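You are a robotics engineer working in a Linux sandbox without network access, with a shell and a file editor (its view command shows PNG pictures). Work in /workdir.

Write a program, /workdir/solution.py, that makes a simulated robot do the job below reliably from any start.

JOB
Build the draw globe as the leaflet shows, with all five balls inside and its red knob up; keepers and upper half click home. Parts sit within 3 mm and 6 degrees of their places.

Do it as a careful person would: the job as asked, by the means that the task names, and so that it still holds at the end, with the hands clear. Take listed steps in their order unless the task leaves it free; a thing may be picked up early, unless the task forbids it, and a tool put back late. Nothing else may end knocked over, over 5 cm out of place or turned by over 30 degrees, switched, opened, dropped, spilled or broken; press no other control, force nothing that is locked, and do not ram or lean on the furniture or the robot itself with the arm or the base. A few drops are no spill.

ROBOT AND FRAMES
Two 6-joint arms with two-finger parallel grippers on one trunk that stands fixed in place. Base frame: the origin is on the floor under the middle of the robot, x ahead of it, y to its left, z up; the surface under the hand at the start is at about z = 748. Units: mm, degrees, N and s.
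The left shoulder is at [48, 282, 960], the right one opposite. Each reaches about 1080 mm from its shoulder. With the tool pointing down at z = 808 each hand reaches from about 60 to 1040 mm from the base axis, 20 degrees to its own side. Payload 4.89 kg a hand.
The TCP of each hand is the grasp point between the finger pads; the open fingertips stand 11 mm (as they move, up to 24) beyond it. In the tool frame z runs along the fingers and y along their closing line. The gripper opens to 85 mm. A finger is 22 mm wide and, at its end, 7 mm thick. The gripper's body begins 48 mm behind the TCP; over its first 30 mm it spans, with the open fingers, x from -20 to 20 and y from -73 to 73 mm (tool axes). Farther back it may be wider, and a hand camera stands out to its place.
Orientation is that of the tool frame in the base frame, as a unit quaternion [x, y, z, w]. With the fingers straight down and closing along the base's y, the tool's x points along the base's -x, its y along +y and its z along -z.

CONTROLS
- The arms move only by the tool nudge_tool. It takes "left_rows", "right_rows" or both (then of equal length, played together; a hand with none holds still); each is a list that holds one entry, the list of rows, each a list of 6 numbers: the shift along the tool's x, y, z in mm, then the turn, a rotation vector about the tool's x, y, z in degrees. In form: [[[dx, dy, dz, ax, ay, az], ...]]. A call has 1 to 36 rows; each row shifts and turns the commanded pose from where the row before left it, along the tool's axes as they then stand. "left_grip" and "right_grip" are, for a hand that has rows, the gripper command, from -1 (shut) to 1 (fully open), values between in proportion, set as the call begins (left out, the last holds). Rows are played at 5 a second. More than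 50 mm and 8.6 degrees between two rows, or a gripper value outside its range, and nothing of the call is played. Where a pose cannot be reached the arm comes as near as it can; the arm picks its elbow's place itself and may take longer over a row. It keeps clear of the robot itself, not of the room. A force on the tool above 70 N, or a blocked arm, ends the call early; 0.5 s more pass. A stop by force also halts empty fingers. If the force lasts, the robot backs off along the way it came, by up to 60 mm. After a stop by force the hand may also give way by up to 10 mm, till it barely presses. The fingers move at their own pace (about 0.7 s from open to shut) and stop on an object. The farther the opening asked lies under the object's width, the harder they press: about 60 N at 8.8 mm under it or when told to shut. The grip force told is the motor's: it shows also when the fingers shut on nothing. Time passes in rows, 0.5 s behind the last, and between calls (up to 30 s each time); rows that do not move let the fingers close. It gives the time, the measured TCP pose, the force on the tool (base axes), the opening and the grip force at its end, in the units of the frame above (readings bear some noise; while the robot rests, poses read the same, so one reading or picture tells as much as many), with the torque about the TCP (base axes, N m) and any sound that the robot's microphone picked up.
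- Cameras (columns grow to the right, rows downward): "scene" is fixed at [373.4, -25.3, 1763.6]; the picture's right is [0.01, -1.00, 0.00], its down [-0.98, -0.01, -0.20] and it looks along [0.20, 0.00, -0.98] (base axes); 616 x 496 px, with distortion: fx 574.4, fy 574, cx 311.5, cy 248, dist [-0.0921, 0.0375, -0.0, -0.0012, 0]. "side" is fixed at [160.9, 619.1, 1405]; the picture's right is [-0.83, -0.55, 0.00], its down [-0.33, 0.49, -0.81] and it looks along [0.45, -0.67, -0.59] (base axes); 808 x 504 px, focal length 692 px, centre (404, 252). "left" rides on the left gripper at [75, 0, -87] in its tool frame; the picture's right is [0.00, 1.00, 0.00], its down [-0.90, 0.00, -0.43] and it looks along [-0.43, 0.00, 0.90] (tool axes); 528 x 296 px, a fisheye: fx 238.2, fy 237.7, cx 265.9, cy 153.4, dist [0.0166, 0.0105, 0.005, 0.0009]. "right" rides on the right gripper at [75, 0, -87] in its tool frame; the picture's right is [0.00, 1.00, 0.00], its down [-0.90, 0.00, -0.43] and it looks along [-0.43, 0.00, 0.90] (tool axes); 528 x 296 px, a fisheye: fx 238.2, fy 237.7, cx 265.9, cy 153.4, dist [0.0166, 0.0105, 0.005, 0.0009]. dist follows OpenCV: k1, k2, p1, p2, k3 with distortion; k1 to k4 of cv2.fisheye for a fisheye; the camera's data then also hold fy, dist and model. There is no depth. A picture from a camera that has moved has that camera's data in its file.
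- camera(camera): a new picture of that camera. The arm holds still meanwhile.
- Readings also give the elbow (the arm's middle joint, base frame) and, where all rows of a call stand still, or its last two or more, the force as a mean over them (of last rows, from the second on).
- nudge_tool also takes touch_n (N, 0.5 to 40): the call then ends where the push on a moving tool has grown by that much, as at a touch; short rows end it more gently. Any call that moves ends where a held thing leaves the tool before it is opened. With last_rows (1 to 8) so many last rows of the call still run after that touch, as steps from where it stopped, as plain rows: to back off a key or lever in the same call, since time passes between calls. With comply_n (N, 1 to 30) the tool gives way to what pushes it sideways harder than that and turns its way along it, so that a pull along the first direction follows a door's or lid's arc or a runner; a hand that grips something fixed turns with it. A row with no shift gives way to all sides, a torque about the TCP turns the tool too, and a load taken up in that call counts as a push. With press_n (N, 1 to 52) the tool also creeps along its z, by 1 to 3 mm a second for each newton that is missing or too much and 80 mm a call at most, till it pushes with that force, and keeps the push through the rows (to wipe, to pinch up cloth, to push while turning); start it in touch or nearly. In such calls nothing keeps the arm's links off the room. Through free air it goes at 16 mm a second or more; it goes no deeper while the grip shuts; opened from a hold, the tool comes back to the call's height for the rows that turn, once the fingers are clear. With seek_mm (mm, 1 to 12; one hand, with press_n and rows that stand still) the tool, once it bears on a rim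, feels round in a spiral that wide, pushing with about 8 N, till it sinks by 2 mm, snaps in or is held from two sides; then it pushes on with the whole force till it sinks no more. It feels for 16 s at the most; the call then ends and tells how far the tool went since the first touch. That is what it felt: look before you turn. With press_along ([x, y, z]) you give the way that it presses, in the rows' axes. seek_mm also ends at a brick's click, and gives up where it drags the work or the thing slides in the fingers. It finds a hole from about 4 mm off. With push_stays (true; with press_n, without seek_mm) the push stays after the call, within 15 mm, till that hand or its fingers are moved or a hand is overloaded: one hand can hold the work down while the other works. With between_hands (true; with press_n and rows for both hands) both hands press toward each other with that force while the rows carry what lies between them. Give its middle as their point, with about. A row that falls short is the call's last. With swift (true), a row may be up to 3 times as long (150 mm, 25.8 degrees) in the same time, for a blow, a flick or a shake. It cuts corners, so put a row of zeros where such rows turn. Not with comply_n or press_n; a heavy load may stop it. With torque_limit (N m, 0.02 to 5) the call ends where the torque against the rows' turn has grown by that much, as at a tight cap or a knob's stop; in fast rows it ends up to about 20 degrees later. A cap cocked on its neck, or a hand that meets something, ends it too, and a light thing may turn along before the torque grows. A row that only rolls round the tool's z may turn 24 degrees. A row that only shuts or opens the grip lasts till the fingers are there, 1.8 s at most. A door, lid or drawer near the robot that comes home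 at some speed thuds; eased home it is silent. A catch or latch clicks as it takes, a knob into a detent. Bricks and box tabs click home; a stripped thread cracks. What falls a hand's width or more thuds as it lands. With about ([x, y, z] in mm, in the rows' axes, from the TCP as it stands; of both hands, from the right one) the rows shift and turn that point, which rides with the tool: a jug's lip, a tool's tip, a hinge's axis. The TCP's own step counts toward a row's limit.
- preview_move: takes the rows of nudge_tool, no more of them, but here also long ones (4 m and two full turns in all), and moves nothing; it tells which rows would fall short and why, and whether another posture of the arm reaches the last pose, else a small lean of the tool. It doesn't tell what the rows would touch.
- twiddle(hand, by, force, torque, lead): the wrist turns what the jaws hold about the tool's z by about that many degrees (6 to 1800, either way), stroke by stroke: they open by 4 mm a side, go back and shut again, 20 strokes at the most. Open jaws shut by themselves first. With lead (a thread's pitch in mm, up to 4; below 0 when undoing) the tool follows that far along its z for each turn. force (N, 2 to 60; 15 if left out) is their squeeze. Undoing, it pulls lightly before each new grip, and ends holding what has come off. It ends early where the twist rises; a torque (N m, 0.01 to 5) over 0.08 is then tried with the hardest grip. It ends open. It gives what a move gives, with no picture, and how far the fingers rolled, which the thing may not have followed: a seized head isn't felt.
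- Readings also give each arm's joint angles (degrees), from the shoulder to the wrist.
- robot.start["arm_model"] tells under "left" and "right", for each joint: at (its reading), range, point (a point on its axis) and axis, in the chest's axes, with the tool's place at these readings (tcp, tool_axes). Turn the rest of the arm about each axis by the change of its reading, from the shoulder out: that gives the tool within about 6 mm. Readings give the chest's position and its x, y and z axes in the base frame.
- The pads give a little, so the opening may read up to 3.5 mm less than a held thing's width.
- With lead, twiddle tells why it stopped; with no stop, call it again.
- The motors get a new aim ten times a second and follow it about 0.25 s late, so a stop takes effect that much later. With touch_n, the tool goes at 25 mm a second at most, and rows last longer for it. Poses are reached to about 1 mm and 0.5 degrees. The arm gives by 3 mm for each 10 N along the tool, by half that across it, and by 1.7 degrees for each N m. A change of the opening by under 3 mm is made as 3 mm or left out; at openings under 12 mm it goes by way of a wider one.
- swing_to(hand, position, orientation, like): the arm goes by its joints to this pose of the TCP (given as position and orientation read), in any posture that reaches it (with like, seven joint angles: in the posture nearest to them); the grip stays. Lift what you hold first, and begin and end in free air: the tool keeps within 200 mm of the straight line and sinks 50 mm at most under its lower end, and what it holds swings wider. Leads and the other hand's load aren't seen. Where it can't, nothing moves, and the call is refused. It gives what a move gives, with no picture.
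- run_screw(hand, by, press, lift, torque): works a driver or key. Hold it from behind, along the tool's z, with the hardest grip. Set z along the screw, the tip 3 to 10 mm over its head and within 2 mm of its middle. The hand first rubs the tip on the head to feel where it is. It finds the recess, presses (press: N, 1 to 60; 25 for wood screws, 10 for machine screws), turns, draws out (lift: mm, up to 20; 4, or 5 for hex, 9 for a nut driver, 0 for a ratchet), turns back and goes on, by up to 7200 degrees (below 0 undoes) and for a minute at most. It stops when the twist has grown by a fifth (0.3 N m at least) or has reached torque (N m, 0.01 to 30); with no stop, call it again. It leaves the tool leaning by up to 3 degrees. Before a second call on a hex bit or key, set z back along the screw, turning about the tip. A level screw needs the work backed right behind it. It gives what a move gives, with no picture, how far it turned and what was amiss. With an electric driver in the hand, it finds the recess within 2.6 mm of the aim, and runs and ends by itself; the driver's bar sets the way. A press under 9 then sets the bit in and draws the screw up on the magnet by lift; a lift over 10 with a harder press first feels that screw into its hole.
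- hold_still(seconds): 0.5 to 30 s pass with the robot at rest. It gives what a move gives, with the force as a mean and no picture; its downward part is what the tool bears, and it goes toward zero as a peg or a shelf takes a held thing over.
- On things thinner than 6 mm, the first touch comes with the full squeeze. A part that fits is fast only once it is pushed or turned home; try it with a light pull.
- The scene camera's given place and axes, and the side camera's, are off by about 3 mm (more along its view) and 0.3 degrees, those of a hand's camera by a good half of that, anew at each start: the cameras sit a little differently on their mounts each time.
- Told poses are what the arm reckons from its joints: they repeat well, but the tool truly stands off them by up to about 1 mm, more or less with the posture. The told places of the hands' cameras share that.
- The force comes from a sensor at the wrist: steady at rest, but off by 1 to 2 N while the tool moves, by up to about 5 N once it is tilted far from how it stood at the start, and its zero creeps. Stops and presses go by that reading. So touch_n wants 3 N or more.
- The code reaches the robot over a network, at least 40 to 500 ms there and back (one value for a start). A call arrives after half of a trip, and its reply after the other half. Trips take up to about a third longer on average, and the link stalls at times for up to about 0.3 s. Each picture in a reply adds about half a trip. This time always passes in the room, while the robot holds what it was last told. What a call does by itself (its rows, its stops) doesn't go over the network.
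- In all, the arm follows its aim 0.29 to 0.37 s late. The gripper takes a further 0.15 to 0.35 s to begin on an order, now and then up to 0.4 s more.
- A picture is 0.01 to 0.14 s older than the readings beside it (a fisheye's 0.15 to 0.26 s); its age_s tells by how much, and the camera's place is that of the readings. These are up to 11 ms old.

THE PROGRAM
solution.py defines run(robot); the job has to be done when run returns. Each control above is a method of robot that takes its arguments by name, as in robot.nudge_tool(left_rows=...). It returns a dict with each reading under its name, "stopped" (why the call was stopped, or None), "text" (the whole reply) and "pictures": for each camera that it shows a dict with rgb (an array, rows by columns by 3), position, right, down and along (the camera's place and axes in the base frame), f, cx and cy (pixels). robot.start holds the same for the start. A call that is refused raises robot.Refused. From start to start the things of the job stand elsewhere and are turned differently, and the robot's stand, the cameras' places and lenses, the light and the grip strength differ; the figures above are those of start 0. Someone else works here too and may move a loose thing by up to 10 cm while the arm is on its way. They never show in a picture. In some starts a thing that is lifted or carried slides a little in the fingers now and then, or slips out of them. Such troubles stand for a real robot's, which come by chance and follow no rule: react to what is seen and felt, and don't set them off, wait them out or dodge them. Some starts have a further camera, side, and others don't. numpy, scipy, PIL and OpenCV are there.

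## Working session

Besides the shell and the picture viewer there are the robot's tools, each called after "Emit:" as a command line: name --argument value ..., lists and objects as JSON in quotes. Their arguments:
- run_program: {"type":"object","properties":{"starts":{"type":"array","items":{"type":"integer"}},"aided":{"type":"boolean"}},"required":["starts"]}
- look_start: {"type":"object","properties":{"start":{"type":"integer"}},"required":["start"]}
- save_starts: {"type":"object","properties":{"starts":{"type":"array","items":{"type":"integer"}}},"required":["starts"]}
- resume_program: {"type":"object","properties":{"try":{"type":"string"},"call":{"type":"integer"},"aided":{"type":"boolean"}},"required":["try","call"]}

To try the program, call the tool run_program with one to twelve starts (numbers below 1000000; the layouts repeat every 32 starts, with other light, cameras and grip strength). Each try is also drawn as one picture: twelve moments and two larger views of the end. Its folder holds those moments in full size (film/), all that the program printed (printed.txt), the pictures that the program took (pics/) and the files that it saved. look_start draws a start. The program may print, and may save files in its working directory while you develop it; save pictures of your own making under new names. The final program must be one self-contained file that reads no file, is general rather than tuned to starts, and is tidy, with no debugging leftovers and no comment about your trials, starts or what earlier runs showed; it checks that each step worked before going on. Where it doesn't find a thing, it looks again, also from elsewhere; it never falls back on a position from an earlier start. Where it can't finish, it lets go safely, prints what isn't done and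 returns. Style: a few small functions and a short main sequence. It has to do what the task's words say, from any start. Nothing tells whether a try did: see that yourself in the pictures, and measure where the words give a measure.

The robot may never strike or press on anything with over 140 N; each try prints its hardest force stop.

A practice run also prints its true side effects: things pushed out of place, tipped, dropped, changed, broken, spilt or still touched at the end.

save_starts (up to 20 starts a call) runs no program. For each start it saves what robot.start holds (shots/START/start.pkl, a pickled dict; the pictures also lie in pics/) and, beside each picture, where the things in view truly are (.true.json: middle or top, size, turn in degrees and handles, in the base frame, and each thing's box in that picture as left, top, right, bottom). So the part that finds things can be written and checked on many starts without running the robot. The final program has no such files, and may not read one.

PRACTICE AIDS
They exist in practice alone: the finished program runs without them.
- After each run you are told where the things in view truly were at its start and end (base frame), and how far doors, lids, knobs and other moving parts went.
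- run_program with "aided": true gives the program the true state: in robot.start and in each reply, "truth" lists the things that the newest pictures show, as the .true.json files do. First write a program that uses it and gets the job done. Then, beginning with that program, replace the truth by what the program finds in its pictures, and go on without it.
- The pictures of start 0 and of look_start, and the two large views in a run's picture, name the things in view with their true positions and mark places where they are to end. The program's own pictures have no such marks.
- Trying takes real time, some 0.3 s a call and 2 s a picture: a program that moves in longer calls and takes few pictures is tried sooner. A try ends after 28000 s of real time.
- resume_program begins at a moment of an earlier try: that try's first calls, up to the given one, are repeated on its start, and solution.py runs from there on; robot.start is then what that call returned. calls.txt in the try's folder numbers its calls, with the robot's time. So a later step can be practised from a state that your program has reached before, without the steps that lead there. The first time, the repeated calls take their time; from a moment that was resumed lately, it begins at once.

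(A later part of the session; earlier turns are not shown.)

```bash
cd /workdir; cat src/c_vision.py src/d_find.py
```

```text
# ------------------------------------------------------------------ pictures

EDGE_CONTRAST = 0.015
GAMMA = 2.2
SURE, LIKELY = 0.8, 0.55


def ramp(values, zero, one):
    return ((values - zero) / (one - zero)).clip(0, 1)


class View:
    """A hand camera's picture, with the hand's own fingers as they stood in it."""

    def __init__(self, picture, arm):
        self.arm, self.hand, self.told = arm, gripper_shape(round(arm.gap)), np.eye(4)
        self.told[:3] = np.stack([picture[key] for key in ('right', 'down', 'along', 'position')], 1)
        self.focal = np.array([picture['f'], picture['fy']])
        self.centre = np.array([picture['cx'], picture['cy']])
        self.lens = np.array(picture['dist'])
        self.rgb = cv2.GaussianBlur(picture['rgb'].astype(np.float32), (0, 0), 0.6)
        light = cv2.GaussianBlur((picture['rgb'].astype(np.float32) / 255 + 0.1) ** GAMMA, (0, 0), 0.6)
        across, down = (cv2.Scharr(light, -1, dx, 1 - dx, scale=1 / 32) for dx in (1, 0))
        faint = (EDGE_CONTRAST * GAMMA * cv2.GaussianBlur(light, (0, 0), 2)) ** 2
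        self.tensor = np.stack([across * across, across * down, down * down, faint], -1).mean(2)

    @property
    def tool(self):
        return pose(self.arm.offset) @ self.told @ inv(CAMERA_MOUNT)

    @property
    def camera(self):
        return self.tool @ self.arm.mount

    def colours(self):
        """Per pixel: how much it looks like each colour, like an edge and like wood in shade."""
        logs = np.log(self.rgb + 8)
        neutral = self.rgb[(np.abs(np.diff(logs)).max(-1) < 0.15) & (self.rgb.min(-1) > 110)]
        white = np.percentile(np.vstack([neutral, np.full((500, 3), 200)]), 70, axis=0)
        red, yellow = np.moveaxis(-np.diff(logs - np.log(white + 8)), -1, 0)
        light = (self.rgb / white).max(-1)
        wood = ramp(red, 0.04, 0.1) * ramp(yellow, 0.1, 0.2) * ramp(yellow - red, -0.04, 0.03)
        patches = ramp(yellow - np.abs(red), 0.18, 0.32) * ramp(red, -0.05, 0) * ramp(light, 0.5, 0.7)
        edge = np.sqrt(self.tensor[..., 0] + self.tensor[..., 2])
        around = cv2.GaussianBlur(edge, (0, 0), 3)
        return np.stack([
            ramp(light, 0.7, 0.5) * ramp(np.abs(red), 0.13, 0.07) * ramp(np.abs(yellow), 0.2, 0.1),
            wood,
            ramp(light, 0.9, 0.7) * ramp(red, 0.03, 0.1) * ramp(yellow, 0.35, 0.22),
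            ramp(red - yellow, 0.15, 0.45),
            cv2.erode(cv2.dilate(patches, np.ones((9, 9))), np.ones((7, 7))),
            cv2.GaussianBlur((edge - around) / (around + 1.5 * np.sqrt(self.tensor[..., 3])), (0, 0), 0.7),
            ramp(light / np.median([1, *light[wood > 0.9]]), 0.92, 0.78)], -1).astype(np.float32)

    def cues(self, backdrop):
        """The colours, less the lit wood of the backdrop, and last where they count at all."""
        cues, everywhere = self.colours.copy(), np.moveaxis(np.indices(self.rgb.shape[:2])[::-1], 0, -1)
        cues[..., WOOD] *= 1 - 0.75 * self.covered(backdrop) * (1 - cues[..., -1])
        cues[..., -1] = 1
        return cues * (self.within(everywhere) & ~self.covered([Thing(self.hand, self.tool)]))[..., None]

    def covered(self, things):
        mask = np.zeros(self.rgb.shape[:2], np.uint8)
        for thing in things:
            for hull in thing.shape.hulls:
                local = carry(inv(self.camera) @ thing.pose, hull)
                spots = self.pixels(local[unit(local)[:, 2] > 0.2]).astype(np.int32)
                if len(spots):
                    cv2.fillConvexPoly(mask, cv2.convexHull(spots), 1)
        return cv2.dilate(mask, np.ones((7, 7))) > 0

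    def pixels(self, local):
        """Where points given in the camera's frame appear."""
        aside = length(local[..., :2]) + 1e-9
        angle = np.arctan2(aside, local[..., 2])
        bent = angle * (1 + np.polyval([*self.lens[::-1], 0], angle ** 2))
        return local[..., :2] * (bent / aside)[..., None] * self.focal + self.centre

    def project(self, points):
        return self.pixels(carry(inv(self.camera), points))

    def within(self, pixels):
        size = np.array(self.rgb.shape[1::-1])
        return ((pixels > 2) & (pixels < size - 3)).all(-1) & (length(pixels - self.centre) < 262)

    def sees(self, points, things=()):
        """Which points lie in the picture with none of the things, nor the hand, before them."""
        seen, rays = self.within(self.project(points)), self.camera[:3, 3] - points
        sight = points[::10, None] + np.linspace(0, 1, 20)[:, None] * rays[::10, None]
        things = [thing for thing in (Thing(self.hand, self.tool), *things)
                  if thing.distance(sight, reach=-np.inf).min(initial=np.inf) < 20]
        depth, rays = length(rays) - 25, unit(rays)
        gone = np.full(len(points), 0.7)
        for _ in range(40):
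            active = np.flatnonzero(seen & (gone < depth))
            if not len(active):
                break
            room = distance(things, points[active] + gone[active, None] * rays[active])
            seen[active] = room > -0.02
            gone[active] += np.maximum(room, 0.3 * gone[active].clip(max=12))
        return seen

    def outline(self, thing, others=()):
        """The thing's edges that show here, as places and tangents in its own frame."""
        eye = carry(inv(thing.pose), self.camera[:3, 3])
        skin = thing.shape.skin
        rays = unit(eye - skin[:, 0])
        rim = np.abs((rays * skin[:, 1]).sum(1)) < 0.087
        rims = np.stack([skin[rim, 0] + 0.05 * skin[rim, 1], np.cross(skin[rim, 1], rays[rim])], 1)
        edges = np.vstack([thing.shape.creases, rims])
        edges = edges[np.abs((unit(eye - edges[:, 0]) * edges[:, 1]).sum(1)) < 0.97]
        return edges[self.sees(carry(thing.pose, edges[:, 0]), {thing, *others})]

    def edge_normals(self, placing, edges):
        """Pixels of the edges under a thing-to-camera placing, and the normals to them there."""
        spots = self.pixels(carry(placing, edges[:, 0]))
        along = unit(self.pixels(carry(placing, edges[:, 0] + 0.1 * edges[:, 1])) - spots)
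        return spots, along[:, ::-1] * (1, -1)

    def nearest_edges(self, spots, normals, spread):
        """How far along each normal the picture's edge lies (pixels), and how sure that is."""
        steps = np.arange(-np.ceil(5 * spread) - 1, np.ceil(5 * spread) + 2) / 2
        line = (spots[:, None] + steps[:, None] * normals[:, None]).astype(np.float32)
        tensor = cv2.remap(self.tensor, line, None, cv2.INTER_CUBIC)
        nx, ny = normals.T[..., None]
        facing = (tensor[..., 0] * nx * nx + 2 * tensor[..., 1] * nx * ny + tensor[..., 2] * ny * ny).clip(1e-9)
        total = np.maximum(tensor[..., 0] + tensor[..., 2], facing)
        slope = np.sqrt(facing)
        before, here, after = slope[:, :-2], slope[:, 1:-1], slope[:, 2:]
        peak = (here > before) & (here >= after)
        offset = steps[1:-1] + peak * 0.25 * (before - after) / np.minimum(before - 2 * here + after, -1e-9)
        strength = (facing / (total + tensor[..., 3]))[:, 1:-1] ** 3
        weight = peak * strength * np.exp(-0.5 * (offset / spread) ** 2)
        vote = weight * np.sqrt(here)
        return (vote * offset).sum(1) / (vote.sum(1) + 1e-9), weight.max(1)


def match_edges(sightings, slack, spreads):
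    """Least-squares fit of parameters, each held near zero by its slack, to the pictures' edges.

    A sighting is (view, edges, placing), where placing(parameters) leads into the camera's frame.
    """
    values, nudges = np.zeros(len(slack)), 0.01 * np.eye(len(slack))
    for spread in spreads:
        normal_matrix = np.diag(np.array(slack, float) ** -2)
        pull = -normal_matrix @ values
        for view, edges, placing in (sighting for sighting in sightings if len(sighting[1])):
            spots, normals = view.edge_normals(placing(values), edges)
            offsets, weights = view.nearest_edges(spots, normals, spread)
            weights *= min(1, 40 / len(edges))
            moved = view.pixels(np.array([carry(placing(values + n), edges[:, 0]) for n in nudges]))
            rates = ((moved - spots) * normals).sum(-1) / 0.01
            normal_matrix += rates * weights @ rates.T
            pull += rates @ (weights * offsets)
        values += np.linalg.solve(normal_matrix, pull)
    return values


def refine(group, views, others, slack, pivot=None):
    """Moves the things together onto the pictures' edges, within about `slack`: three shifts and
    three turns in the pivot's axes."""
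    pivot = pose(group[0].middle) if pivot is None else pivot
    for spreads in (3, 2, 1.5), (1, 1, 0.7, 0.7):
        sightings = [(view, view.outline(thing, [*group, *others]), lambda values, view=view, thing=thing:
                      inv(view.camera) @ nudge(pivot, values) @ thing.pose) for view in views for thing in group]
        motion = nudge(pivot, match_edges(sightings, slack, spreads))
        for thing in group:
            thing.pose = motion @ thing.pose


def calibrate(arm, views, things):
    """Fits how the camera sits on the hand and how far off the arm reckons, from its open pads
    and from things whose places are known."""
    def mount(values):
        return arm.mount @ pose(values[:3], values[3:6])

    for spreads in (3, 2, 2), (1.5, 1, 1, 0.7, 0.7):
        sightings = [(view, PAD_EDGES, lambda values: inv(mount(values))) for view in views]
        sightings += [(view, view.outline(thing, things), lambda values, view=view, thing=thing:
                       inv(pose(values[6:]) @ view.tool @ mount(values)) @ thing.pose)
                      for view in views for thing in things]
        values = match_edges(sightings, np.repeat((1.5, 0.3, 2), 3), spreads)
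        arm.mount, arm.offset = mount(values), arm.offset + values[6:]


def edge_share(group, views, others=(), unseen=0.0):
    """How much of the things' outlines the pictures bear out; `unseen` where they show none."""
    weights = [np.full(10, unseen)]
    for thing, view in itertools.product(group, views):
        edges = view.outline(thing, others)
        if len(edges):
            weights.append(view.nearest_edges(*view.edge_normals(inv(view.camera) @ thing.pose, edges), 0.8)[1])
    return np.concatenate(weights).mean()


def colour_at(points, colour, views, things):
    """The colour's cue at the points, once for each view that shows them."""
    return [view.colours[round(row), round(column), colour] for view in views
            for column, row in view.project(points[view.sees(points, things)])]


def likeness(part, views, others):
    """About 1 where the views show the part at its pose, near 0 where not; NaN if it is hidden."""
    inside = carry(part.pose, part.kind.probes[0])
    colours = colour_at(inside, part.kind.colour, views, [other for other in others if other is not part])
    if len(colours) < len(inside) / 4:
        return np.nan
    if part.kind is BALLS:
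        return np.mean(colours) + edge_share([part], views, others) / 2
    return min(1, 2 * np.mean(colours)) * edge_share([part], views, others) / 0.55


def still_there(part, view, others):
    """Whether one view, with its glare and its narrow sight, speaks for the part being at its pose."""
    return edge_share([part], [view], others, 0.5) > 0.25 or not likeness(part, [view], others) < LIKELY


# ------------------------------------------------------------------ finding things

class Evidence:
    """A block of space; each cell holds the mean of the cues that the views show there."""

    def __init__(self, views, region, step, supports, backdrop=()):
        _, frame, half = region
        counts = (2 * half / step).astype(int) + 1
        self.views, self.supports = views, supports
        self.frame = frame @ pose(-half) @ np.diag([step, step, step, 1])
        self.places = carry(self.frame.astype(np.float32), np.moveaxis(np.indices(counts, np.float32), 0, -1))
        self.cues = np.zeros((*counts, ROOM + 1), np.float32)
        for view in views:
            cues, to_camera = view.cues(backdrop), inv(view.camera).astype(np.float32)
            for layer, places in zip(self.cues, self.places):
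                local = carry(to_camera, places)
                shown = cv2.remap(cues, view.pixels(local).astype(np.float32), None, cv2.INTER_LINEAR)
                layer += shown * (300 / length(local).clip(250))[..., None] ** 3
        self.cues /= self.cues[..., -1:] + 0.3
        self.cues[[0, -1]] = self.cues[:, [0, -1]] = self.cues[:, :, [0, -1]] = -0.5
        self.explain({*supports, *backdrop})
        self.cues[..., ROOM] = [distance(supports, places, True) for places in self.places]

    def explain(self, things):
        """Takes the room of known things out of the evidence."""
        for thing, (layer, places) in itertools.product(things, zip(self.cues, self.places)):
            depth = thing.distance(places, True, reach=2)
            layer[depth < 1, :ROOM] = layer[depth < 1, :ROOM].clip(max=-0.01)
            layer[depth < -1.5, :ROOM] = -0.5

    def sample(self, poses, points, cue):
        cells = (inv(self.frame) @ poses).astype(np.float32)
        at = cells[:, :3, :3] @ points.T.astype(np.float32) + cells[:, :3, 3:] + 0.5
        at = np.ravel_multi_index(at.astype(np.int32).transpose(1, 0, 2), self.cues.shape[:3], mode='clip')
        return self.cues.reshape(-1, self.cues.shape[3])[at, cue]

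    def score(self, kind, poses):
        """High where a part has its colour inside, none outside, edges on its own, and a support."""
        inside, outside, edges, room = map(functools.partial(self.sample, poses), kind.probes,
                                           (kind.colour, kind.colour, EDGE, ROOM))
        return (inside.mean(1) - outside.clip(0).sum(1) / ((outside >= 0).sum(1) + 1)
                + 2 * edges.sum(1) / max(1, edges.shape[1]) - 0.04 * (np.abs(room.min(1)) - 1.5).clip(0))

    def guesses(self, kind, count):
        """The likeliest different poses, by hill climbing from many places of the right colour."""
        random, swarm = np.random.default_rng(0), 2000 + 8000 * len(kind.rests) * bool(len(kind.probes[2]))
        odds = self.cues[..., kind.colour].clip(0) ** 2 * (0.03 + self.cues[..., EDGE].clip(0))
        odds = (odds * (self.cues[..., ROOM] < 2 * kind.size)).ravel() + 1e-9
        seeds = self.places.reshape(-1, 3)[random.choice(len(odds), swarm, p=odds / odds.sum(dtype=float))]
        leaning = (random.random(swarm) < 0.4) & (len(kind.rests) > 1)
        free = leaning[:, None] | (Z > 0)
        turns = (Rotation.from_rotvec(random.normal(0, 0.4, (swarm, 3)) * free)
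                 * Rotation.from_rotvec(random.uniform(0, 2 * np.pi, (swarm, 1)) * Z))
        poses = random.choice(kind.rests, swarm)
        poses[:, :3, :3] = turns.as_matrix() @ poses[:, :3, :3]
        poses[:, :3, 3] = seeds - np.einsum('nij,nj->ni', poses[:, :3, :3], random.choice(kind.probes[0], swarm))
        for _ in range(3):
            poses[:, 2, 3] -= self.sample(poses, kind.probes[3], ROOM).min(1)
        scores, middle = np.full(swarm, -np.inf), kind.shape.bounds[1][:3, 3]
        for stride in np.geomspace(3 + kind.size / 10, 0.5, 80):
            steps = random.normal(0, stride, (2, len(poses), 3)) * (random.random((2, len(poses), 3)) < 0.6)
            trials = poses.copy()
            trials[:, :3, :3] = Rotation.from_rotvec(steps[0] * free / kind.size).as_matrix() @ poses[:, :3, :3]
            steps[1, ~free[:, 0], 2] *= 0.3
            trials[:, :3, 3] += steps[1] + (poses - trials)[:, :3, :3] @ middle
            tried = self.score(kind, trials) - 0.03 * free[:, 0]
            poses[tried > scores], scores = trials[tried > scores], np.maximum(tried, scores)
            keep = np.argsort(-scores)[:int(0.9 * len(scores)) + 60]
            poses, scores, free = poses[keep], scores[keep], free[keep]
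        found, flip = [], nudge(pose(middle), [0, 0, 0, *180 * (Y if len(kind.rests) > 1 else Z)])
        for where in poses:
            near = [apart for other in found if (apart := kind.apart(where, other))[0] < kind.size]
            if len(found) < count and len(near) < 3 and all((apart > (5, 20)).any() for apart in near):
                found += [where, where @ flip] if not near and kind.apart(where, where @ flip)[1] > 20 else [where]
        return found

    def find(self, kind, known, count=9):
        """The best fit of a part of this kind, and its likeness."""
        fits = []
        for where in self.guesses(kind, count):
            part, merit = Part(kind, where), self.score(kind, where[None])[0]
            views = nearest_views(self.views, part.middle)
            part.settle(self.supports)
            refine([part], views, known, kind.slack)
            part.settle(self.supports)
            like = np.nan_to_num(likeness(part, views, known))
            fits.append((like + min(merit, self.score(kind, part.pose[None])[0] + 0.15), part, like))
        return max(fits, key=lambda fit: fit[0])[1:]


def nearest_views(views, point):
    views = [view for view in views if view.sees(point[None])[0]]
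    return sorted(views, key=lambda view: length(view.camera[:3, 3] - point))[:5]
```

```bash
cd /workdir; cat src/e_arm.py src/f_plan.py
```

```text
# ------------------------------------------------------------------ the arms

class Trouble(Exception):
    """A step that did not go as planned."""


def blend(start, goal, spin, step):
    """Poses on the straight way to `goal`, going round by `spin` degrees about the tool's z."""
    swing = turn_of(inv(start) @ goal @ turned(Z, -spin))
    shift = goal[:3, 3] - start[:3, 3]
    count = int(max(length(shift) / step, (length(swing) + abs(spin)) / 7.5)) + 1
    return [pose(t * shift) @ start @ pose(turn=t * swing) @ turned(Z, t * spin)
            for t in np.arange(1, count + 1) / count]


def straightened(tool):
    """The tool pose swung the short way till its fingers point down."""
    swing = np.degrees(np.arccos(-tool[2, 2].clip(-1, 1))) * unit(np.cross(Z, -tool[2, :3]))
    return tool @ pose(turn=swing)


class Arm:
    """One arm: where it can reach, what room it takes up, and its calls to the robot."""

    def __init__(self, robot, name):
        self.robot, self.name = robot, name
        self.side = 1 if name == 'left' else -1
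        self.mount, self.offset, self.bias = CAMERA_MOUNT, np.zeros(3), np.zeros(3)
        self.reading, self.load, self.hold, self.clicked = robot.start, None, None, False
        self.tool = self.measured

        model = robot.start['arm_model'][name]
        points, sideways = np.array(model['point']), np.array(model['axis'][1])
        in_plane = points - np.outer(points @ sideways, sideways)
        self.shoulder = points[0] + robot.start['chest position']
        self.offsets = (points[[3, 4, 5]] - points[0]) @ sideways
        self.upper_arm, self.forearm = length(in_plane[3] - in_plane[1]), length(in_plane[4] - in_plane[3])
        self.hand = abs((points[5] - model['tcp']) @ model['axis'][6])
        self.wrist = length(np.cross(points[5] - model['tcp'], model['axis'][6]))

    @property
    def gap(self):
        return self.reading[f'{self.name}_finger_gap']

    @property
    def force(self):
        return np.array(self.reading[f'{self.name}_contact_force'])

    @property
    def measured(self):
        turn = Rotation.from_quat(self.reading[f'{self.name}_orientation']).as_rotvec(degrees=True)
        return pose(self.reading[f'{self.name}_position'] + self.offset + self.bias, turn)

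    def look(self):
        """Takes a picture; its place also tells the tool's pose more finely than the readings do."""
        view = View(self.robot.camera(camera=self.name)['pictures'][self.name], self)
        self.bias = self.bias + 0.5 * (view.tool[:3, 3] - self.measured[:3, 3])
        self.follow(view.tool)
        return view

    def follow(self, tool):
        self.tool = tool
        if self.load:
            self.load.pose = tool @ self.hold

    def posture(self, tools):
        """For tool poses: how far out of reach (below 0 if within), the last joint's angle, and the
        joints' places."""
        axis, centre = tools[:, :3, 2], tools[:, :3, 3] - self.hand * tools[:, :3, 2]
        out = centre - self.shoulder
        radius = np.maximum(length(out[:, :2]), 140)
        heading = np.arctan2(out[:, 1], out[:, 0]) - np.arcsin(self.offsets[2] / radius)
        ahead = np.outer(np.cos(heading), X) + np.outer(np.sin(heading), Y)
        sideways = np.cross(Z, ahead)
        link = np.cross(axis, sideways)
        slant, link = length(link), unit(link)
        twist = np.degrees(np.arctan2((np.cross(link, -tools[:, :3, 0]) * axis).sum(1),
                                      (link * -tools[:, :3, 0]).sum(1)))
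        wrist = centre - self.wrist * link
        reach = wrist - self.offsets[2] * sideways - self.shoulder
        span = length(reach)
        along = (self.upper_arm ** 2 - self.forearm ** 2 + span ** 2) / (2 * span)
        rise = np.sqrt((self.upper_arm ** 2 - along ** 2).clip(0))
        elbow = self.shoulder + along[:, None] * unit(reach) + rise[:, None] * np.cross(unit(reach), sideways)
        excess = np.max([span / (self.upper_arm + self.forearm) - 0.975, 1 - span / 240, 1 - radius / 260,
                         np.abs(twist) / 165 - 1, 0.3 - slant, -0.2 - (link * ahead).sum(1)], 0)
        chain = [elbow + self.offsets[0] * sideways, self.shoulder + reach + self.offsets[1] * sideways,
                 wrist, centre, centre + 65 * axis]
        return excess, twist, np.stack(chain, 1)

    def strain(self, tools):
        """How awkward tool poses are: far tilted, far twisted or out of reach."""
        excess, twist, _ = self.posture(tools)
        tilt = np.degrees(np.arccos(-tools[:, 2, 2].clip(-1, 1)))
        return np.where((excess < 0) & (tilt < 85), (tilt / 45) ** 2 / 2 + (tilt / 60) ** 6 + (twist / 155) ** 8, np.inf)

    def risk(self, tools, things, gap=None, coarseness=1):
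        """For each tool pose: 0 with arm, hand and load far from the things, 1 at a touch."""
        tools = np.reshape(tools, (-1, 4, 4))
        excess, _, chain = self.posture(tools)
        shares = np.linspace(0, 1, 5)[:, None, None, None]
        links = chain[:, :-1] * shares + chain[:, 1:] * (1 - shares)
        points = gripper_points(round(self.gap if gap is None else gap), coarseness)
        if self.load and gap is None:
            points = np.vstack([points, np.pad(carry(self.hold, self.load.shape.points), ((0, 0), (0, 1)))])
        placed = points[:, :3] @ tools[:, :3, :3].transpose(0, 2, 1) + tools[:, None, :3, 3]
        total = 40 * excess.clip(0)
        for thing in things:
            room = (thing.distance(links, True, reach=110) - 70).min((0, 2))
            near = thing.distance(placed[:, ::len(points) // 35], reach=-np.inf).min(1) < 70
            room[near] = np.minimum(room[near], (thing.distance(placed[near], True) - points[:, 3]).min(1))
            total += np.where(room > 0, np.exp(-room.clip(0) / thing.doubt), 1 - room)
        return total

    def way(self, start, goal, step):
        twists = self.posture(np.array([start, goal]))[1]
        return blend(start, goal, twists[1] - twists[0], step)

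    def play(self, tools, settle=2, gap=None, **options):
        """Runs through the poses; tells whether it got through without being stopped."""
        steps = [inv(a) @ b for a, b in zip([self.tool, *tools], tools)]
        rows = [[*map(float, step[:3, 3]), *map(float, turn_of(step))] for step in steps] + [[0.0] * 6] * settle
        if gap is not None:
            options[f'{self.name}_grip'] = float(np.clip(gap / 42.5 - 1, -1, 1))
        for first in range(0, len(rows), 36):
            self.reading = self.robot.nudge_tool(**{f'{self.name}_rows': [rows[first:first + 36]]}, **options)
            self.clicked |= 'snap' in str(self.reading.get('heard'))
            if self.reading['stopped']:
                break
        goal = [self.tool, *tools][-1]
        error = inv(goal) @ self.measured
        astray = max(length(error[:3, 3]), length(turn_of(error))) > 1.5
        self.follow(self.measured if astray or self.reading['stopped'] or 'press_n' in options else goal)
        if self.load and self.gap < 4:
            part, self.load = self.load, None
            part.pose = pose((*part.middle[:2], TABLE_HEIGHT + 10))
            raise Trouble('it slipped out of the fingers')
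        return not self.reading['stopped']

    def move(self, goal, step=30, **options):
        return self.play(self.way(self.tool, goal, step), **options)

    def shift(self, offset, step=15, **options):
        return self.move(pose(offset) @ self.tool, step, **options)

    def set_gap(self, gap):
        self.play([], settle=1, gap=gap)

    def press(self, force, direction, **options):
        self.play([], settle=6, press_n=force, press_along=(direction @ self.tool[:3, :3]).tolist(), **options)

    def route(self, goal, things, overhead):
        """A way to `goal` clear of the things: straight if short, else up, across and down."""
        far = length((goal - self.tool)[:3, 3]) > 130
        allowed = 0.05 + 1.2 * self.risk([self.tool, goal], things).max()
        best = allowed + 0.5, None
        for upright, height in itertools.product((False, True), np.arange(min(self.tool[2, 3], goal[2, 3]), 1200, 25)):
            raised = [pose(Z * max(0, height - end[2, 3])) @ end for end in (self.tool, goal)]
            across = [straightened(end) for end in raised] if upright else raised
            corners = [self.tool, raised[0], *across, raised[1], goal]
            legs = [leg for leg in zip(corners, corners[1:]) if not np.allclose(*leg)] or [(goal, goal)]
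            risk = far * self.risk([across[0], *self.way(*across, 40)], [overhead], coarseness=3).max()
            if risk < best[0]:
                risk += self.risk([tool for leg in legs for tool in self.way(*leg, 12)], things).max()
            if risk < best[0]:
                best = risk, [tool for leg in legs for tool in (*self.way(*leg, 40), leg[1])][:-1]
            if risk < allowed:
                break
        if best[1] is None:
            raise Trouble(f'the {self.name} arm has no clear way')
        return best[1]


# ------------------------------------------------------------------ choosing a grasp

Grasp = collections.namedtuple('Grasp', 'cost arm part grip width seat')
PLAY = 10
STANDOFF = 32
GOOD, FAIR, HOPELESS = 8, 11, 22


def way_in(tool):
    """Upward, as nearly as the space between the pads allows."""
    return unit(Z - tool[:3, 1] * tool[2, 1])


def awkwardness(arm, tools):
    """The arm's strain at the tool poses, which it must also be able to reach from well above."""
    flat = tools.reshape(-1, 4, 4)
    above = flat.copy()
    above[:, 2, 3] = (flat[:, 2, 3] + 60).clip(TABLE_HEIGHT + 240)
    return np.maximum(arm.strain(flat), arm.strain(above)).reshape(tools.shape[:-2])


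def best_seat(arm, places, width, entry, things, limit=HOPELESS):
    """Of the tool poses at which a held part could be let go: the least cost, and which it is."""
    strains, best = awkwardness(arm, places), (np.inf, 0)
    least = strains + 10 * arm.risk(places, things, width + PLAY, 3)
    for tried, index in enumerate(np.argsort(least)):
        if least[index] >= min(limit, best[0] - 0.5 * tried):
            break
        way = [pose(offset) @ places[index] for offset in
               (0 * Z, STANDOFF / 2 * entry, STANDOFF * entry, STANDOFF * entry + 40 * Z, 30 * way_in(places[index]))]
        risk = max(arm.risk(way[:4], things, width).max(), arm.risk(way[::4], things, width + PLAY).max())
        best = min(best, (strains[index] + 10 * risk, index))
    return best


def best_grasp(arm, part, seats, entry, things):
    """The safest grip that takes the part from where it lies to one of the seats."""
    grips, widths, contacts = part.kind.grips
    seats = np.array([seat @ twin for seat in seats for twin in part.kind.twins[::len(part.kind.twins) // 13 + 1]])
    picks, places = part.pose @ grips, seats @ grips[:, None]
    at_part = awkwardness(arm, picks) + 4 * (1 - contacts)
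    least = at_part + awkwardness(arm, places).min(1)
    for width in set(widths):
        some = (widths == width) & (least < HOPELESS)
        least[some] += 10 * arm.risk(picks[some], things, width + PLAY, 3)
    best = Grasp(HOPELESS, arm, part, None, None, None)
    for tried, i in enumerate(np.argsort(least)[:200]):
        if least[i] >= best.cost - 0.02 * tried * (best.grip is not None):
            break
        descent = [pose(way_in(picks[i]) * rise) @ picks[i] for rise in (0, 10, 25, 50)]
        cost = at_part[i] + 10 * max(arm.risk(descent, things, widths[i] + PLAY).max(),
                                     arm.risk([picks[i], pose(25 * Z) @ picks[i]], things, widths[i]).max())
        more, j = best_seat(arm, places[i], widths[i], entry, things, best.cost - cost)
        if cost + more < best.cost:
            best = Grasp(cost + more, arm, part, grips[i], widths[i], seats[j])
    return best
```

```bash
cd /workdir; cat src/g_cell.py
```

```text
# ------------------------------------------------------------------ keeping track of the scene

KIT = {UPPER_HALVES: 1, LOWER_HALVES: 1, UPRIGHTS: 2, WHEELS: 1, KEEPERS: 2, BALLS: 5}
SURVEY = [(-30, 280, 90), (-30, 90, 90), (60, 60, 15), (60, 250, 15),
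          (-90, 250, -15), (-90, 60, -15), (-30, 200, -90), (-30, 40, -90)]


def hand_down(at, yaw=0, tilt=0):
    return pose(at, yaw * Z) @ DOWN @ turned(Y, tilt)


def gaze(point, reach, yaw, tilt):
    """The tool pose that puts the point in the middle of its camera's picture."""
    return hand_down(point, yaw, tilt) @ pose(turn=turn_of(CAMERA_MOUNT)) @ pose(-reach * Z) @ inv(CAMERA_MOUNT)


class Cell:
    """The two arms, and what is known to stand before them."""

    def __init__(self, robot):
        self.arms = Arm(robot, 'left'), Arm(robot, 'right')
        self.table = Thing(TABLE, pose((450, 0, TABLE_HEIGHT)))
        self.bench = self.base = None
        self.around, self.parts = [], []

    def loose(self, kind):
        return [part for part in self.parts if part.kind is kind and not part.fitted]

    def fitted(self, kind):
        return [part for part in self.parts if part.kind is kind and part.fitted]

    @property
    def globe(self):
        """The base and the parts that are built onto it."""
        return [part for part in self.parts if part.fitted and part.kind is not BALLS]

    @property
    def supports(self):
        return [thing for thing in (self.table, self.bench, *self.globe) if thing]

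    @property
    def overhead(self):
        """The layer in which a loose part might stand unseen."""
        height = 100 if len(self.fitted(UPRIGHTS)) == 2 else 140
        return Thing(Shape([box(4000, 4000, (0, height))]), pose(TABLE_HEIGHT * Z), 3)

    def things(self, *but):
        loose = [part for part in self.parts if not part.fitted]
        return [thing for thing in self.supports + self.around + loose if thing not in but]

    def evidence(self, views, region, step, *but):
        backdrop = [thing for thing in self.things(self.table, *but) if thing.shape is not SHIRTS]
        return Evidence(views, region, step, [thing for thing in self.supports if thing not in but], backdrop)

    def go(self, arm, goal):
        if not arm.play(arm.route(goal, self.things(arm.load), self.overhead)):
            arm.play([])
            raise Trouble(f'the {arm.name} arm was stopped on its way')

    def park(self, arm):
        goal = hand_down((480, 560 * arm.side, 1120))
        if length(arm.tool[:3, 3] - goal[:3, 3]) > 20:
            self.go(arm, goal)

    def make_way(self, arm):
        self.park(self.arms[self.arms[0] is arm])

    def look_at(self, arm, point, yaws, reach=240, at=()):
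        """Pictures of a point from about these directions, taken with the hand overhead."""
        self.make_way(arm)
        spin, tilt, back = np.array(list(itertools.product(range(-90, 91, 15), (0, -15, 15), (0, 30, 60, 100)))).T
        things, views = self.things(arm.load), []
        for yaw in yaws:
            tools = np.array([gaze(point, *choice) for choice in zip(reach + back, yaw + spin, tilt)])
            rays = point + np.linspace(0.12, 0.9, 25)[:, None, None] * ((tools @ CAMERA_MOUNT)[:, :3, 3] - point)
            hidden = (distance(self.things(arm.load, *at), rays) < 6).any(0)
            cost = (spin / 45) ** 2 + np.abs(tilt) / 30 + back / 60 + 2 * hidden + arm.strain(tools)
            self.go(arm, tools[np.argmin(cost + 30 * arm.risk(tools, things + [self.overhead]))])
            views.append(arm.look())
        return views


def find_bench(cell):
    """Looks down from high up until the trays are found, and sets out what stands by them."""
    views = []
    for ahead in 560, 700, 450:
        for arm in cell.arms:
            arm.shift((1100 - arm.tool[2, 3]) * Z, 40, gap=85)
            arm.move(hand_down((ahead, 260 * arm.side, 1100)), 40)
            views.append(arm.look())
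        region = box((300, 1050), 1300, (TABLE_HEIGHT - 8, TABLE_HEIGHT + 32))
        bench, like = cell.evidence(views, region, 4).find(BENCHES, [], 4)
        if like > LIKELY:
            cell.bench, cell.table.pose, bench.doubt = bench, bench.pose, 1
            leaflets = [Thing(LEAFLET, bench.pose @ pose(y * Y), 4) for y in range(-81, 82, 3)]
            cell.around = [Thing(SHIRTS, bench.pose, 4), Thing(OTHER_KIT, bench.pose, 3),
                           max(leaflets, key=lambda leaflet: edge_share([leaflet], views))]
            return views
    raise Trouble('the bench with the kit was not found')


def survey(cell):
    """Pictures of the whole bench, from slightly other places each time."""
    views, spin = [], np.random.uniform(-12, 12)
    for arm in cell.arms:
        side = arm.side * np.sign(cell.bench.pose[1, 1])
        for x, y, yaw in SURVEY:
            views += cell.look_at(arm, carry(cell.bench.pose, np.array([x, y * side, 0])), [yaw * arm.side + spin], 300)
    return views


def plate_side(base, views, things):
    """Above 0 if the brass name plate is on the base's -y face, below 0 if on the other."""
    lead = 0
    for side in -1, 1:
        facing = [view for view in views if side * unit(carry(inv(base.pose), view.camera[:3, 3]) - 55 * side * Y)[1] > 0.25]
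        plate, blank = (colour_at(carry(base.pose, np.array([(x, 55.3 * side, z) for x in xs for z in (9, 12, 15)])),
                                  WOOD, facing, things) for xs in (range(-40, 41, 4), (-85, -75, -65, 65, 75, 85)))
        if len(plate) > 40 and len(blank) > 8:
            lead -= side * (np.mean(plate) - np.mean(blank) - 0.3)
    return lead


def find_base(cell, views):
    """Finds the base and which way it faces, and tunes both cameras on it and on the trays."""
    for _ in range(3):
        base, like = cell.evidence(views, box((-210, 170), 600, (-8, 32), cell.bench.pose), 4).find(BASES, [], 3)
        lead = plate_side(base, views, [base, *cell.things()])
        if like > LIKELY and abs(lead) > 0.15:
            break
        views += survey(cell)
    else:
        raise Trouble('the base, or its name plate, was not found')
    base.pose, base.fitted, base.doubt = base.pose @ turned(Z, 180 * (lead < 0)), True, 1
    cell.base, cell.parts = base, [base]
    refine([cell.bench], views, [base], SLIDING)
    for arm in cell.arms:
        calibrate(arm, [view for view in views if view.arm is arm], [cell.bench, base])
    refine([base], views, [], SLIDING)


def take_stock(cell, views):
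    """Finds all the loose parts afresh."""
    cell.parts = [part for part in cell.parts if part.fitted]
    evidence = cell.evidence(views, box((-216, 220), (-420, 420), (-7.5, 135), cell.bench.pose), 3)
    for kind, count in KIT.items():
        for _ in range(count - len(cell.fitted(kind))):
            part, like = evidence.find(kind, cell.things())
            if like > LIKELY / 2:
                cell.parts.append(part)
                evidence.explain([part])


def relocate(cell, part, views):
    """Fits a loose part to new views, searching round its place if need be; gives its likeness."""
    others = cell.things(part)
    refine([part], views, others, part.kind.slack)
    part.settle(cell.supports)
    like = np.nan_to_num(likeness(part, views, others))
    for reach, step in (part.kind.size + 130, 3), (part.kind.size + 15, 1 + part.kind.size / 40):
        if like > SURE:
            break
        region = box(2 * reach, 2 * reach, (-7.5, min(150, part.middle[2] - TABLE_HEIGHT + reach)),
                     pose((*part.middle[:2], TABLE_HEIGHT)))
        found, found_like = cell.evidence(views, region, step, part).find(part.kind, others)
        if found_like > max(like, LIKELY / 2):
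            part.pose, like = found.pose, found_like
    return like


def inspect(cell, arm, part):
    """Looks closely at a loose part and checks on its neighbours, any of which may have been moved."""
    for _ in range(3):
        point = part.middle
        views = cell.look_at(arm, point, (100 * arm.side, 0, -100 * arm.side), at=[part])
        for other in [other for other in cell.parts if not other.fitted and other is not part]:
            if length(other.middle - point) < 170 and likeness(other, views, cell.things()) < LIKELY:
                if relocate(cell, other, views) < LIKELY:
                    cell.parts.remove(other)
        if relocate(cell, part, views) < LIKELY and length(part.middle - point) < 25:
            break
        if length(part.middle - point) < 25:
            return views
    cell.parts.remove(part)
    raise Trouble('it is not where it was')


def check_globe(cell, arm):
    """Looks at the globe as it stands, finds it again if it was moved, and fits its parts anew."""
    base = cell.base
    for _ in range(3):
        point = carry(base.pose, 40 * Z * min(2, len(cell.globe) - 1))
        views = cell.look_at(arm, point, (70 * arm.side, -70 * arm.side), 260, cell.globe)
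        refine(cell.globe, views, cell.things(), SLIDING)
        if likeness(base, views, cell.things()) > SURE:
            break
        evidence = cell.evidence(views, box(460, 400, (-8, 32), base.pose), 4, *cell.globe)
        found, like = evidence.find(BASES, cell.things(*cell.globe), 3)
        if like > max(LIKELY, likeness(base, views, cell.things())):
            motion = found.pose @ turned(Z, 180 * (found.pose[:3, 0] @ base.pose[:3, 0] < 0)) @ inv(base.pose)
            for part in cell.globe:
                part.pose = motion @ part.pose
    for part in cell.globe[1:]:
        refine([part], views, cell.things(), (1, 1, FIXED, 0.5, 1, 0.5), pose(part.pose[:3, 3]))
    return views
```

```bash
cd /workdir; cat src/h_steps.py; cat exp/log.py
```

```text
# ------------------------------------------------------------------ handling a part

IN_HAND = (1, 0.2, 1, 0.4, 2, 0.4)


def seats_for(cell, kind):
    """The free places for a part of this kind, and the direction from which it comes onto them."""
    base = cell.base.pose
    uprights = [upright.pose for upright in cell.fitted(UPRIGHTS)]
    if kind is UPRIGHTS:
        seats = [base @ pose((x, 0, 6.2)) for x in (-73, 73)]
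    elif kind is KEEPERS:
        seats = [upright @ pose(124 * Z) for upright in uprights]
    elif kind is LOWER_HALVES:
        one, other = (carry(upright, 104 * Z) for upright in uprights)
        seats = [pose((one + other) / 2, Z * np.degrees(np.arctan2(*(other - one)[1::-1])))]
    else:
        lower = cell.fitted(LOWER_HALVES)[0].pose
        if kind is WHEELS:
            outward = np.sign(lower[:3, 0] @ base[:3, 0])
            return [lower @ pose(90.5 * outward * X)], outward * lower[:3, 0]
        return [pose(carry(lower, -18 * Z)) if kind is BALLS else lower], Z
    return [seat for seat in seats if all(kind.apart(seat, part.pose)[0] > 30 for part in cell.fitted(kind))], Z


def resting_places(cell, part):
    """Poses in which the part could be laid down flat on its broad side, the most open ones first."""
    rest, things = part.kind.rests[-1], cell.things(part)
    drop = carry(rest, part.shape.points)[:, 2].min()
    spots = np.array(list(itertools.product(range(-160, 101, 10), range(-330, 331, 10), (0, 8))))
    spots = carry(cell.bench.pose, spots[np.abs(distance(cell.supports, carry(cell.bench.pose, spots))) < 0.5])
    openness = np.min([distance(things, spots + height * Z, True) / height for height in (30, 70, 120)], 0)
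    openness -= length(spots - part.middle) / 3000
    while openness.max() > 0.3:
        spot = spots[np.argmax(openness)]
        openness[length(spots - spot) < 35] = 0
        for spin in spins(Z, 360 if part.kind is BALLS else 45):
            points = carry(pose(spot - drop * Z) @ spin @ rest, part.shape.points)
            feet = points[points[:, 2] < spot[2] + 0.5]
            if distance(things, feet - Z).max() < 0 < distance(things, points + Z, True).min():
                yield pose(spot - drop * Z) @ spin @ rest


def choose_grasp(arms, parts, seats, entry, things):
    """The first good grasp on one of the parts, nearer arm first, or else the best there is."""
    grasps = []
    for arm, part in sorted(itertools.product(arms, parts), key=lambda pair: -pair[0].side * pair[1].middle[1]):
        grasps.append(best_grasp(arm, part, seats, entry, [thing for thing in things if thing is not part]))
        if grasps[-1].cost < GOOD:
            break
    return min(grasps, key=lambda grasp: grasp.cost)


def choose_stopover(cell, part, seats, entry):
    """A grasp that lays the part down where a good grasp can take it on to its seat."""
    things = cell.things(part)
    places = (place for place in itertools.islice(resting_places(cell, part), 120)
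              if choose_grasp(cell.arms, [Part(part.kind, place)], seats, entry, things).cost < GOOD)
    best = Grasp(HOPELESS, None, part, None, None, None)
    while best.cost > GOOD and (some := list(itertools.islice(places, 8))):
        best = min(best, choose_grasp(cell.arms, [part], some, Z, things), key=lambda grasp: grasp.cost)
    return best


def clear_of(arm, part, tool, gap):
    """The tool pose drawn back from the part till the fingers are well clear of it."""
    ways = [pose(rise * way_in(tool)) @ tool for rise in range(35, 150, 10)]
    return ways[np.argmax(np.r_[arm.risk(ways[:-1], [part], gap) < 0.03, True])]


def pick_up(cell, grasp, views):
    _, arm, part, grip, width, _ = grasp
    cell.make_way(arm)
    arm.set_gap(width + PLAY)
    cell.go(arm, clear_of(arm, part, part.pose @ grip, width + PLAY))
    view, others = arm.look(), cell.things(part)
    refine([part], views + [view], others, part.kind.slack)
    part.settle(cell.supports)
    if not still_there(part, view, others):
        raise Trouble('it was moved')
    arm.move(clear_of(arm, part, part.pose @ grip, width + PLAY), settle=0)
    arm.move(part.pose @ grip, 8, touch_n=6)
    if length((inv(arm.tool) @ part.pose @ grip)[:3, 3]) > 3:
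        raise Trouble('the fingers met something')
    arm.set_gap(0)
    if not -4 < arm.gap - width < 2.5:
        raise Trouble('the fingers did not close on it as planned')
    error = inv(arm.look().tool) @ part.pose @ grip
    arm.load, arm.hold = part, pose(error[:3, 3] * (1, 0, 1), turn_of(error) * Y) @ inv(grip)
    arm.shift(30 * Z)


def check_hold(arm, view, things):
    """Sees how the part sits in the fingers, as it may have slid."""
    part = arm.load
    seen = Part(part.kind, part.pose)
    refine([seen], [view], things, IN_HAND, view.tool @ pose(15 * Z))
    if edge_share([seen], [view], things) > edge_share([part], [view], things) + 0.15:
        part.pose, arm.hold = seen.pose, inv(view.tool) @ seen.pose
    if not still_there(part, view, things):
        raise Trouble('it slid in the fingers')


def shortfall(arm, seat, entry):
    return (arm.load.pose - seat)[:3, 3] @ entry


def lower_onto(arm, seat, entry, beyond):
    """Moves the held part in from its standoff till it touches."""
    arm.move(pose(STANDOFF * entry) @ seat @ inv(arm.hold), settle=0)
    arm.move(pose(-beyond * entry) @ seat @ inv(arm.hold), 4, touch_n=5)


def let_go(arm):
    part, arm.load, gap = arm.load, None, arm.gap + PLAY
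    arm.set_gap(gap)
    arm.move(clear_of(arm, part, arm.tool, gap), 10, touch_n=10)


def lay_down(cell, arm, seat):
    cell.go(arm, pose(STANDOFF * Z) @ seat @ inv(arm.hold))
    lower_onto(arm, seat, Z, 4)
    let_go(arm)


def sighted(cell, view, seat):
    """The seat's pose as this view has it, which cancels the arm's small errors of reckoning."""
    ghosts = [Thing(part.shape, part.pose) for part in cell.globe]
    refine(ghosts, [view], cell.things(*cell.globe), (1, 1, 0.5, 0.1, 0.1, 0.3), pose(seat[:3, 3]))
    return ghosts[0].pose @ inv(cell.base.pose) @ seat


def insert(cell, arm, on_base, entry):
    """Carries the held part to its seat, lines it up by sight and moves it in."""
    part = arm.load
    for attempt, sideways in enumerate((0, 0, 0, 1, -1)):
        if attempt:
            check_globe(cell, arm)
        cell.go(arm, pose(STANDOFF * entry) @ cell.base.pose @ on_base @ inv(arm.hold))
        view = arm.look()
        check_hold(arm, view, cell.things(part))
        if not attempt and edge_share(cell.globe, [view], cell.things()) < 0.3:
            continue
        seat = pose(sideways * unit(np.cross(entry, arm.tool[:3, 1]))) @ sighted(cell, view, cell.base.pose @ on_base)
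        lower_onto(arm, seat, entry, 0.5 + 2 * entry[2])
        if shortfall(arm, seat, entry) > 3.5 and part.kind not in (WHEELS, BALLS):
            arm.press(10, -entry, seek_mm=3)
        if shortfall(arm, seat, entry) < (10 if part.kind is BALLS else 3.5):
            return
        arm.shift((STANDOFF - shortfall(arm, seat, entry)) * entry, 8)
    raise Trouble('it does not go in')


def press_home(arm, forces):
    for force in forces:
        if not arm.clicked:
            arm.press(force, -Z)


def tap_home(cell, arm, part):
    """Presses a keeper down with the shut fingertips."""
    arm.set_gap(0)
    tools = np.array([hand_down(carry(part.pose, 6 * Z) + fingertip(0) * Z) @ spin for spin in spins(Z, 30)])
    tool = tools[np.argmin(arm.strain(tools) + 10 * arm.risk(tools, cell.things(part)))]
    cell.go(arm, pose(15 * Z) @ tool)
    arm.move(pose(-3 * Z) @ tool, 4, touch_n=5)
    press_home(arm, (30, 42, 52))
    arm.shift(25 * Z)


def fit_one(cell, kind):
    """Fetches one part of this kind and fits it; or lays it down so that this can be done."""
    if not cell.loose(kind):
        take_stock(cell, survey(cell))
    if not cell.loose(kind):
        raise Trouble('it was not found')
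    seats, entry = seats_for(cell, kind)
    _, arm, part, *_ = choose_grasp(cell.arms, cell.loose(kind), seats, entry, cell.things())
    views = inspect(cell, arm, part)
    grasp = direct = choose_grasp(cell.arms, [part], seats, entry, cell.things())
    if direct.cost > FAIR and (stopover := choose_stopover(cell, part, seats, entry)).cost < direct.cost - 2:
        grasp = stopover
    if grasp.cost >= HOPELESS:
        raise Trouble('there is no room to grasp it')
    if grasp.arm is not arm:
        arm, views = grasp.arm, inspect(cell, grasp.arm, part)
    pick_up(cell, grasp, views)
    if grasp is not direct:
        return lay_down(cell, arm, grasp.seat)

    arm.clicked = False
    on_base = inv(cell.base.pose) @ grasp.seat
    insert(cell, arm, on_base, entry)
    press_home(arm, {UPRIGHTS: [10], KEEPERS: [15, 25], UPPER_HALVES: [25, 40, 52]}.get(kind, []))
    let_go(arm)
    part.fitted, part.doubt, part.pose = True, 1, cell.base.pose @ on_base
    if kind is KEEPERS and not arm.clicked:
        tap_home(cell, arm, part)
    if kind is not BALLS:
        views = check_globe(cell, arm)
        if (likeness(part, views, cell.things()) < LIKELY
                or (kind.apart(part.pose, cell.base.pose @ on_base) > (3, 6)).any()):
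            part.fitted = False
            raise Trouble('it does not sit right')


def recover(cell):
    """Lays down what a hand still holds, and brings the hands up clear."""
    for arm in cell.arms:
        if arm.load:
            arm.shift(STANDOFF * Z, touch_n=15)
            seats = np.array([seat @ twin for seat in itertools.islice(resting_places(cell, arm.load), 40) for twin in HALF_TURNS])
            _, index = best_seat(arm, seats @ inv(arm.hold), arm.gap, Z, cell.things(arm.load))
            lay_down(cell, arm, seats[index])
        elif arm.tool[2, 3] < TABLE_HEIGHT + 200:
            arm.set_gap(min(85, arm.gap + PLAY * (arm.reading[f'{arm.name}_gripper_force'] > 10)))
            arm.shift(50 * way_in(arm.tool), touch_n=15)


def prepare(cell):
    views = find_bench(cell) + survey(cell)
    find_base(cell, views)
    take_stock(cell, views)


def build(cell):
    prepare(cell)
    for kind in UPRIGHTS, LOWER_HALVES, KEEPERS, WHEELS, BALLS, UPPER_HALVES:
        tries = 0
        while len(cell.fitted(kind)) < KIT[kind]:
            tries += 1
            if tries > KIT[kind] + 6:
                raise Trouble(f'a {kind.name} could not be fitted')
            try:
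                fit_one(cell, kind)
            except Trouble as trouble:
                print(f'{kind.name}: {trouble}')
                recover(cell)


def run(robot):
    cell = Cell(robot)
    try:
        build(cell)
        print('The draw globe is built.')
    except Trouble as trouble:
        missing = [kind.name for kind, count in KIT.items() if len(cell.fitted(kind)) < count]
        print(f'Stopped, as {trouble}. Not fitted: {", ".join(missing)}.')
    for arm in cell.arms:
        with contextlib.suppress(Trouble):
            cell.park(arm)


# ================================================================== DEV ONLY: logging and resuming
import os, pickle, sys, time, json, traceback
np.set_printoptions(precision=1, suppress=True, linewidth=200, floatmode='fixed')
NAME = {'base': 'draw globe base', 'upright': 'forked upright', 'keeper': 'axle keeper', 'hand wheel': 'hand wheel', 'ball': 'number ball', 'lower half': 'lower globe half', 'upper half': 'upper globe half'}
class D: calls = 0; t = 0; truth = []; cell = None; last = None; t0 = time.time(); views = []
def LOG(*a):
    with open('log.txt', 'a') as f: print(f'[{D.calls} {D.t:.0f}s]', *a, file=f)
class Proxy:
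    def __init__(s, r): s._r = r; s.start = r.start; s.Refused = r.Refused
    def __getattr__(s, n):
        def call(**k):
            out = getattr(s._r, n)(**k); D.calls += 1; D.t = out.get('t', D.t)
            if n == 'camera':
                D.truth = out.get('truth') or []
                D.last = out['pictures'][k['camera']]
            if out.get('stopped') or out.get('heard'): LOG('   ', n, 'stopped:', str(out.get('stopped')).split('; the comm')[0][:130], '| heard:', out.get('heard'))
            return out
        return call
def terr(p):
    T = [t for t in D.truth if t['name'] == NAME.get(p.kind.name)]
    if not T: return ''
    t = min(T, key=lambda t: length(t['centre'] - p.middle)); tilt = np.degrees(np.arccos(p.pose[2, 2].clip(-1, 1)))
    top = carry(p.pose, p.shape.points); c = (top.min(0) + top.max(0)) / 2
    return f"err{c - t['centre']} tilt {tilt:.0f}/{t.get('tilt')} yaw {np.degrees(np.arctan2(p.pose[1,0],p.pose[0,0])):.0f}/{t.get('yaw')}"
def state(cell):
    return dict(bench=cell.bench and cell.bench.pose, around=[t.pose for t in cell.around], parts=[(p.kind.name, p.pose, p.fitted) for p in cell.parts],
                arms=[(a.mount, a.offset, a.bias, a.tool) for a in cell.arms])
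def restore(cell, d):
    K = {k.name: k for k in [*KIT, BASES]}
    cell.bench = Part(BENCHES, d['bench']); cell.bench.doubt = 1; cell.table.pose = d['bench']
    cell.around = [Thing(sh, w, db) for sh, w, db in zip((SHIRTS, OTHER_KIT, LEAFLET), d['around'], (4, 3, 4))]
    cell.parts = [Part(K[n], w) for n, w, f in d['parts']]; cell.base = cell.parts[0]
    for p, (n, w, f) in zip(cell.parts, d['parts']): p.fitted, p.doubt = f, 1 if f else p.doubt
    for a, (m, o, b, t) in zip(cell.arms, d['arms']): a.mount, a.offset, a.bias, a.tool = m, o, b, t
def wrap(name, after=None, before=None, owner=None):
    f = getattr(owner, name) if owner else globals()[name]
    def g(*a, **k):
        b = before(*a, **k) if before else None
        out = f(*a, **k)
        if after: after(out, b, *a, **k)
        return out
    setattr(owner, name, g) if owner else globals().__setitem__(name, g)
def _fit(cell, kind):
    os.makedirs('st', exist_ok=True); pickle.dump(state(cell), open(f'st/{D.calls}.pkl', 'wb')); LOG(f'== {kind.name} (real {time.time()-D.t0:.0f}s cpu {time.process_time():.0f}s)')
def _look(v, b, arm):
    os.makedirs('st', exist_ok=True)
    pickle.dump((arm.name, D.last, arm.gap, state(D.cell), arm.load and D.cell.parts.index(arm.load), D.truth), open(f'st/v{D.calls}.pkl', 'wb')); v.n = D.calls
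def _like(out, b, part, views, others):
    who = sys._getframe(2).f_code.co_name
    if who not in ('find', 'still_there') and not (who == 'inspect' and not out < SURE): LOG(f'    like {who} {part.kind.name} {out:.2f}', terr(part))
tl = lambda T: np.degrees(np.arccos(-T[2, 2].clip(-1, 1)))
def _pick(cell, g, views): LOG(f'  pick {g.arm.name} cost {g.cost:.1f} tilt {tl(g.part.pose@g.grip):.0f}/{tl(g.seat@g.grip):.0f} w {g.width} at', (inv(cell.bench.pose) @ g.part.pose)[:3, 3], 'up', g.part.pose[2, :3])
def delta(a, b): e = inv(a) @ b; return np.r_[e[:3, 3], turn_of(e)]
class Trouble(Exception):
    def __init__(s, m): super().__init__(m); os.makedirs('st', exist_ok=True); pickle.dump(state(D.cell), open(f'st/t{D.calls}.pkl', 'wb')); LOG('!! TROUBLE', m, 'in', [f.name for f in traceback.extract_stack()[-5:-1]])
wrap('fit_one', before=_fit); wrap('look', _look, owner=Arm); wrap('likeness', _like)
wrap('pick_up', lambda o, b, c, g, v: LOG(f'  held gap {g.arm.gap:.1f}'), _pick)
wrap('check_hold', lambda o, b, arm, *a: LOG('    hold change', np.r_[(arm.hold - b)[:3, 3], turn_of(arm.hold @ inv(b))]), lambda arm, *a: arm.hold)
wrap('lower_onto', lambda o, b, arm, seat, entry, *a: LOG(f'    short {shortfall(arm, seat, entry):.1f} F', arm.force))
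wrap('sighted', lambda o, b, cell, view, seat: LOG(f'    sighted {edge_share(cell.globe, [view], cell.things()):.2f}', (o - seat)[:3, 3], terr(view.arm.load)))
wrap('still_there', lambda o, b, p, v, th: LOG(f'    there {o} {p.kind.name} edge {edge_share([p], [v], th, .5):.2f}', terr(p)))
wrap('press', lambda o, b, arm, f, *a, **k: LOG(f'    press {f} moved', arm.tool[:3, 3] - b, 'F', arm.force, 'clicked', arm.clicked), lambda arm, *a, **k: arm.tool[:3, 3].copy(), owner=Arm)
wrap('take_stock', lambda o, b, cell, v: LOG('  stock', *[f'{p.kind.name[:3]}{(inv(cell.bench.pose) @ p.pose)[:3, 3].round().astype(int)}' for p in cell.parts]))
wrap('find_base', lambda o, b, cell, v: LOG('  calib', *[np.r_[delta(CAMERA_MOUNT, a.mount), a.offset] for a in cell.arms], terr(cell.base)))
wrap('check_globe', lambda o, b, cell, *a: LOG('    globe', *[f'{p.kind.name[:3]}{delta(cell.base.pose, p.pose)}' for p in cell.globe[-1:]], 'base moved', delta(b, cell.base.pose)), lambda cell, *a: cell.base.pose)
_init, _run, _prepare = Cell.__init__, run, prepare
def _cell(s, robot): _init(s, robot); D.cell = s
Cell.__init__ = _cell
def prepare(cell):
    if cell.arms[0].robot.start.get('pictures') and cell.arms[0].robot.start['t'] < 1: return _prepare(cell)
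    folder, call = open('/workdir/resume.txt').read().split(); D.calls = int(call)
    restore(cell, pickle.load(open(f'/workdir/runs/{folder}/st/{call}.pkl', 'rb')))
    for a in cell.arms: a.tool = a.measured
def run(robot):
    try: _run(Proxy(robot))
    except Exception: LOG(traceback.format_exc()); raise
    import resource; LOG(f'END real {time.time()-D.t0:.0f}s cpu {time.process_time():.0f}s rss {resource.getrusage(0).ru_maxrss>>10}')
```

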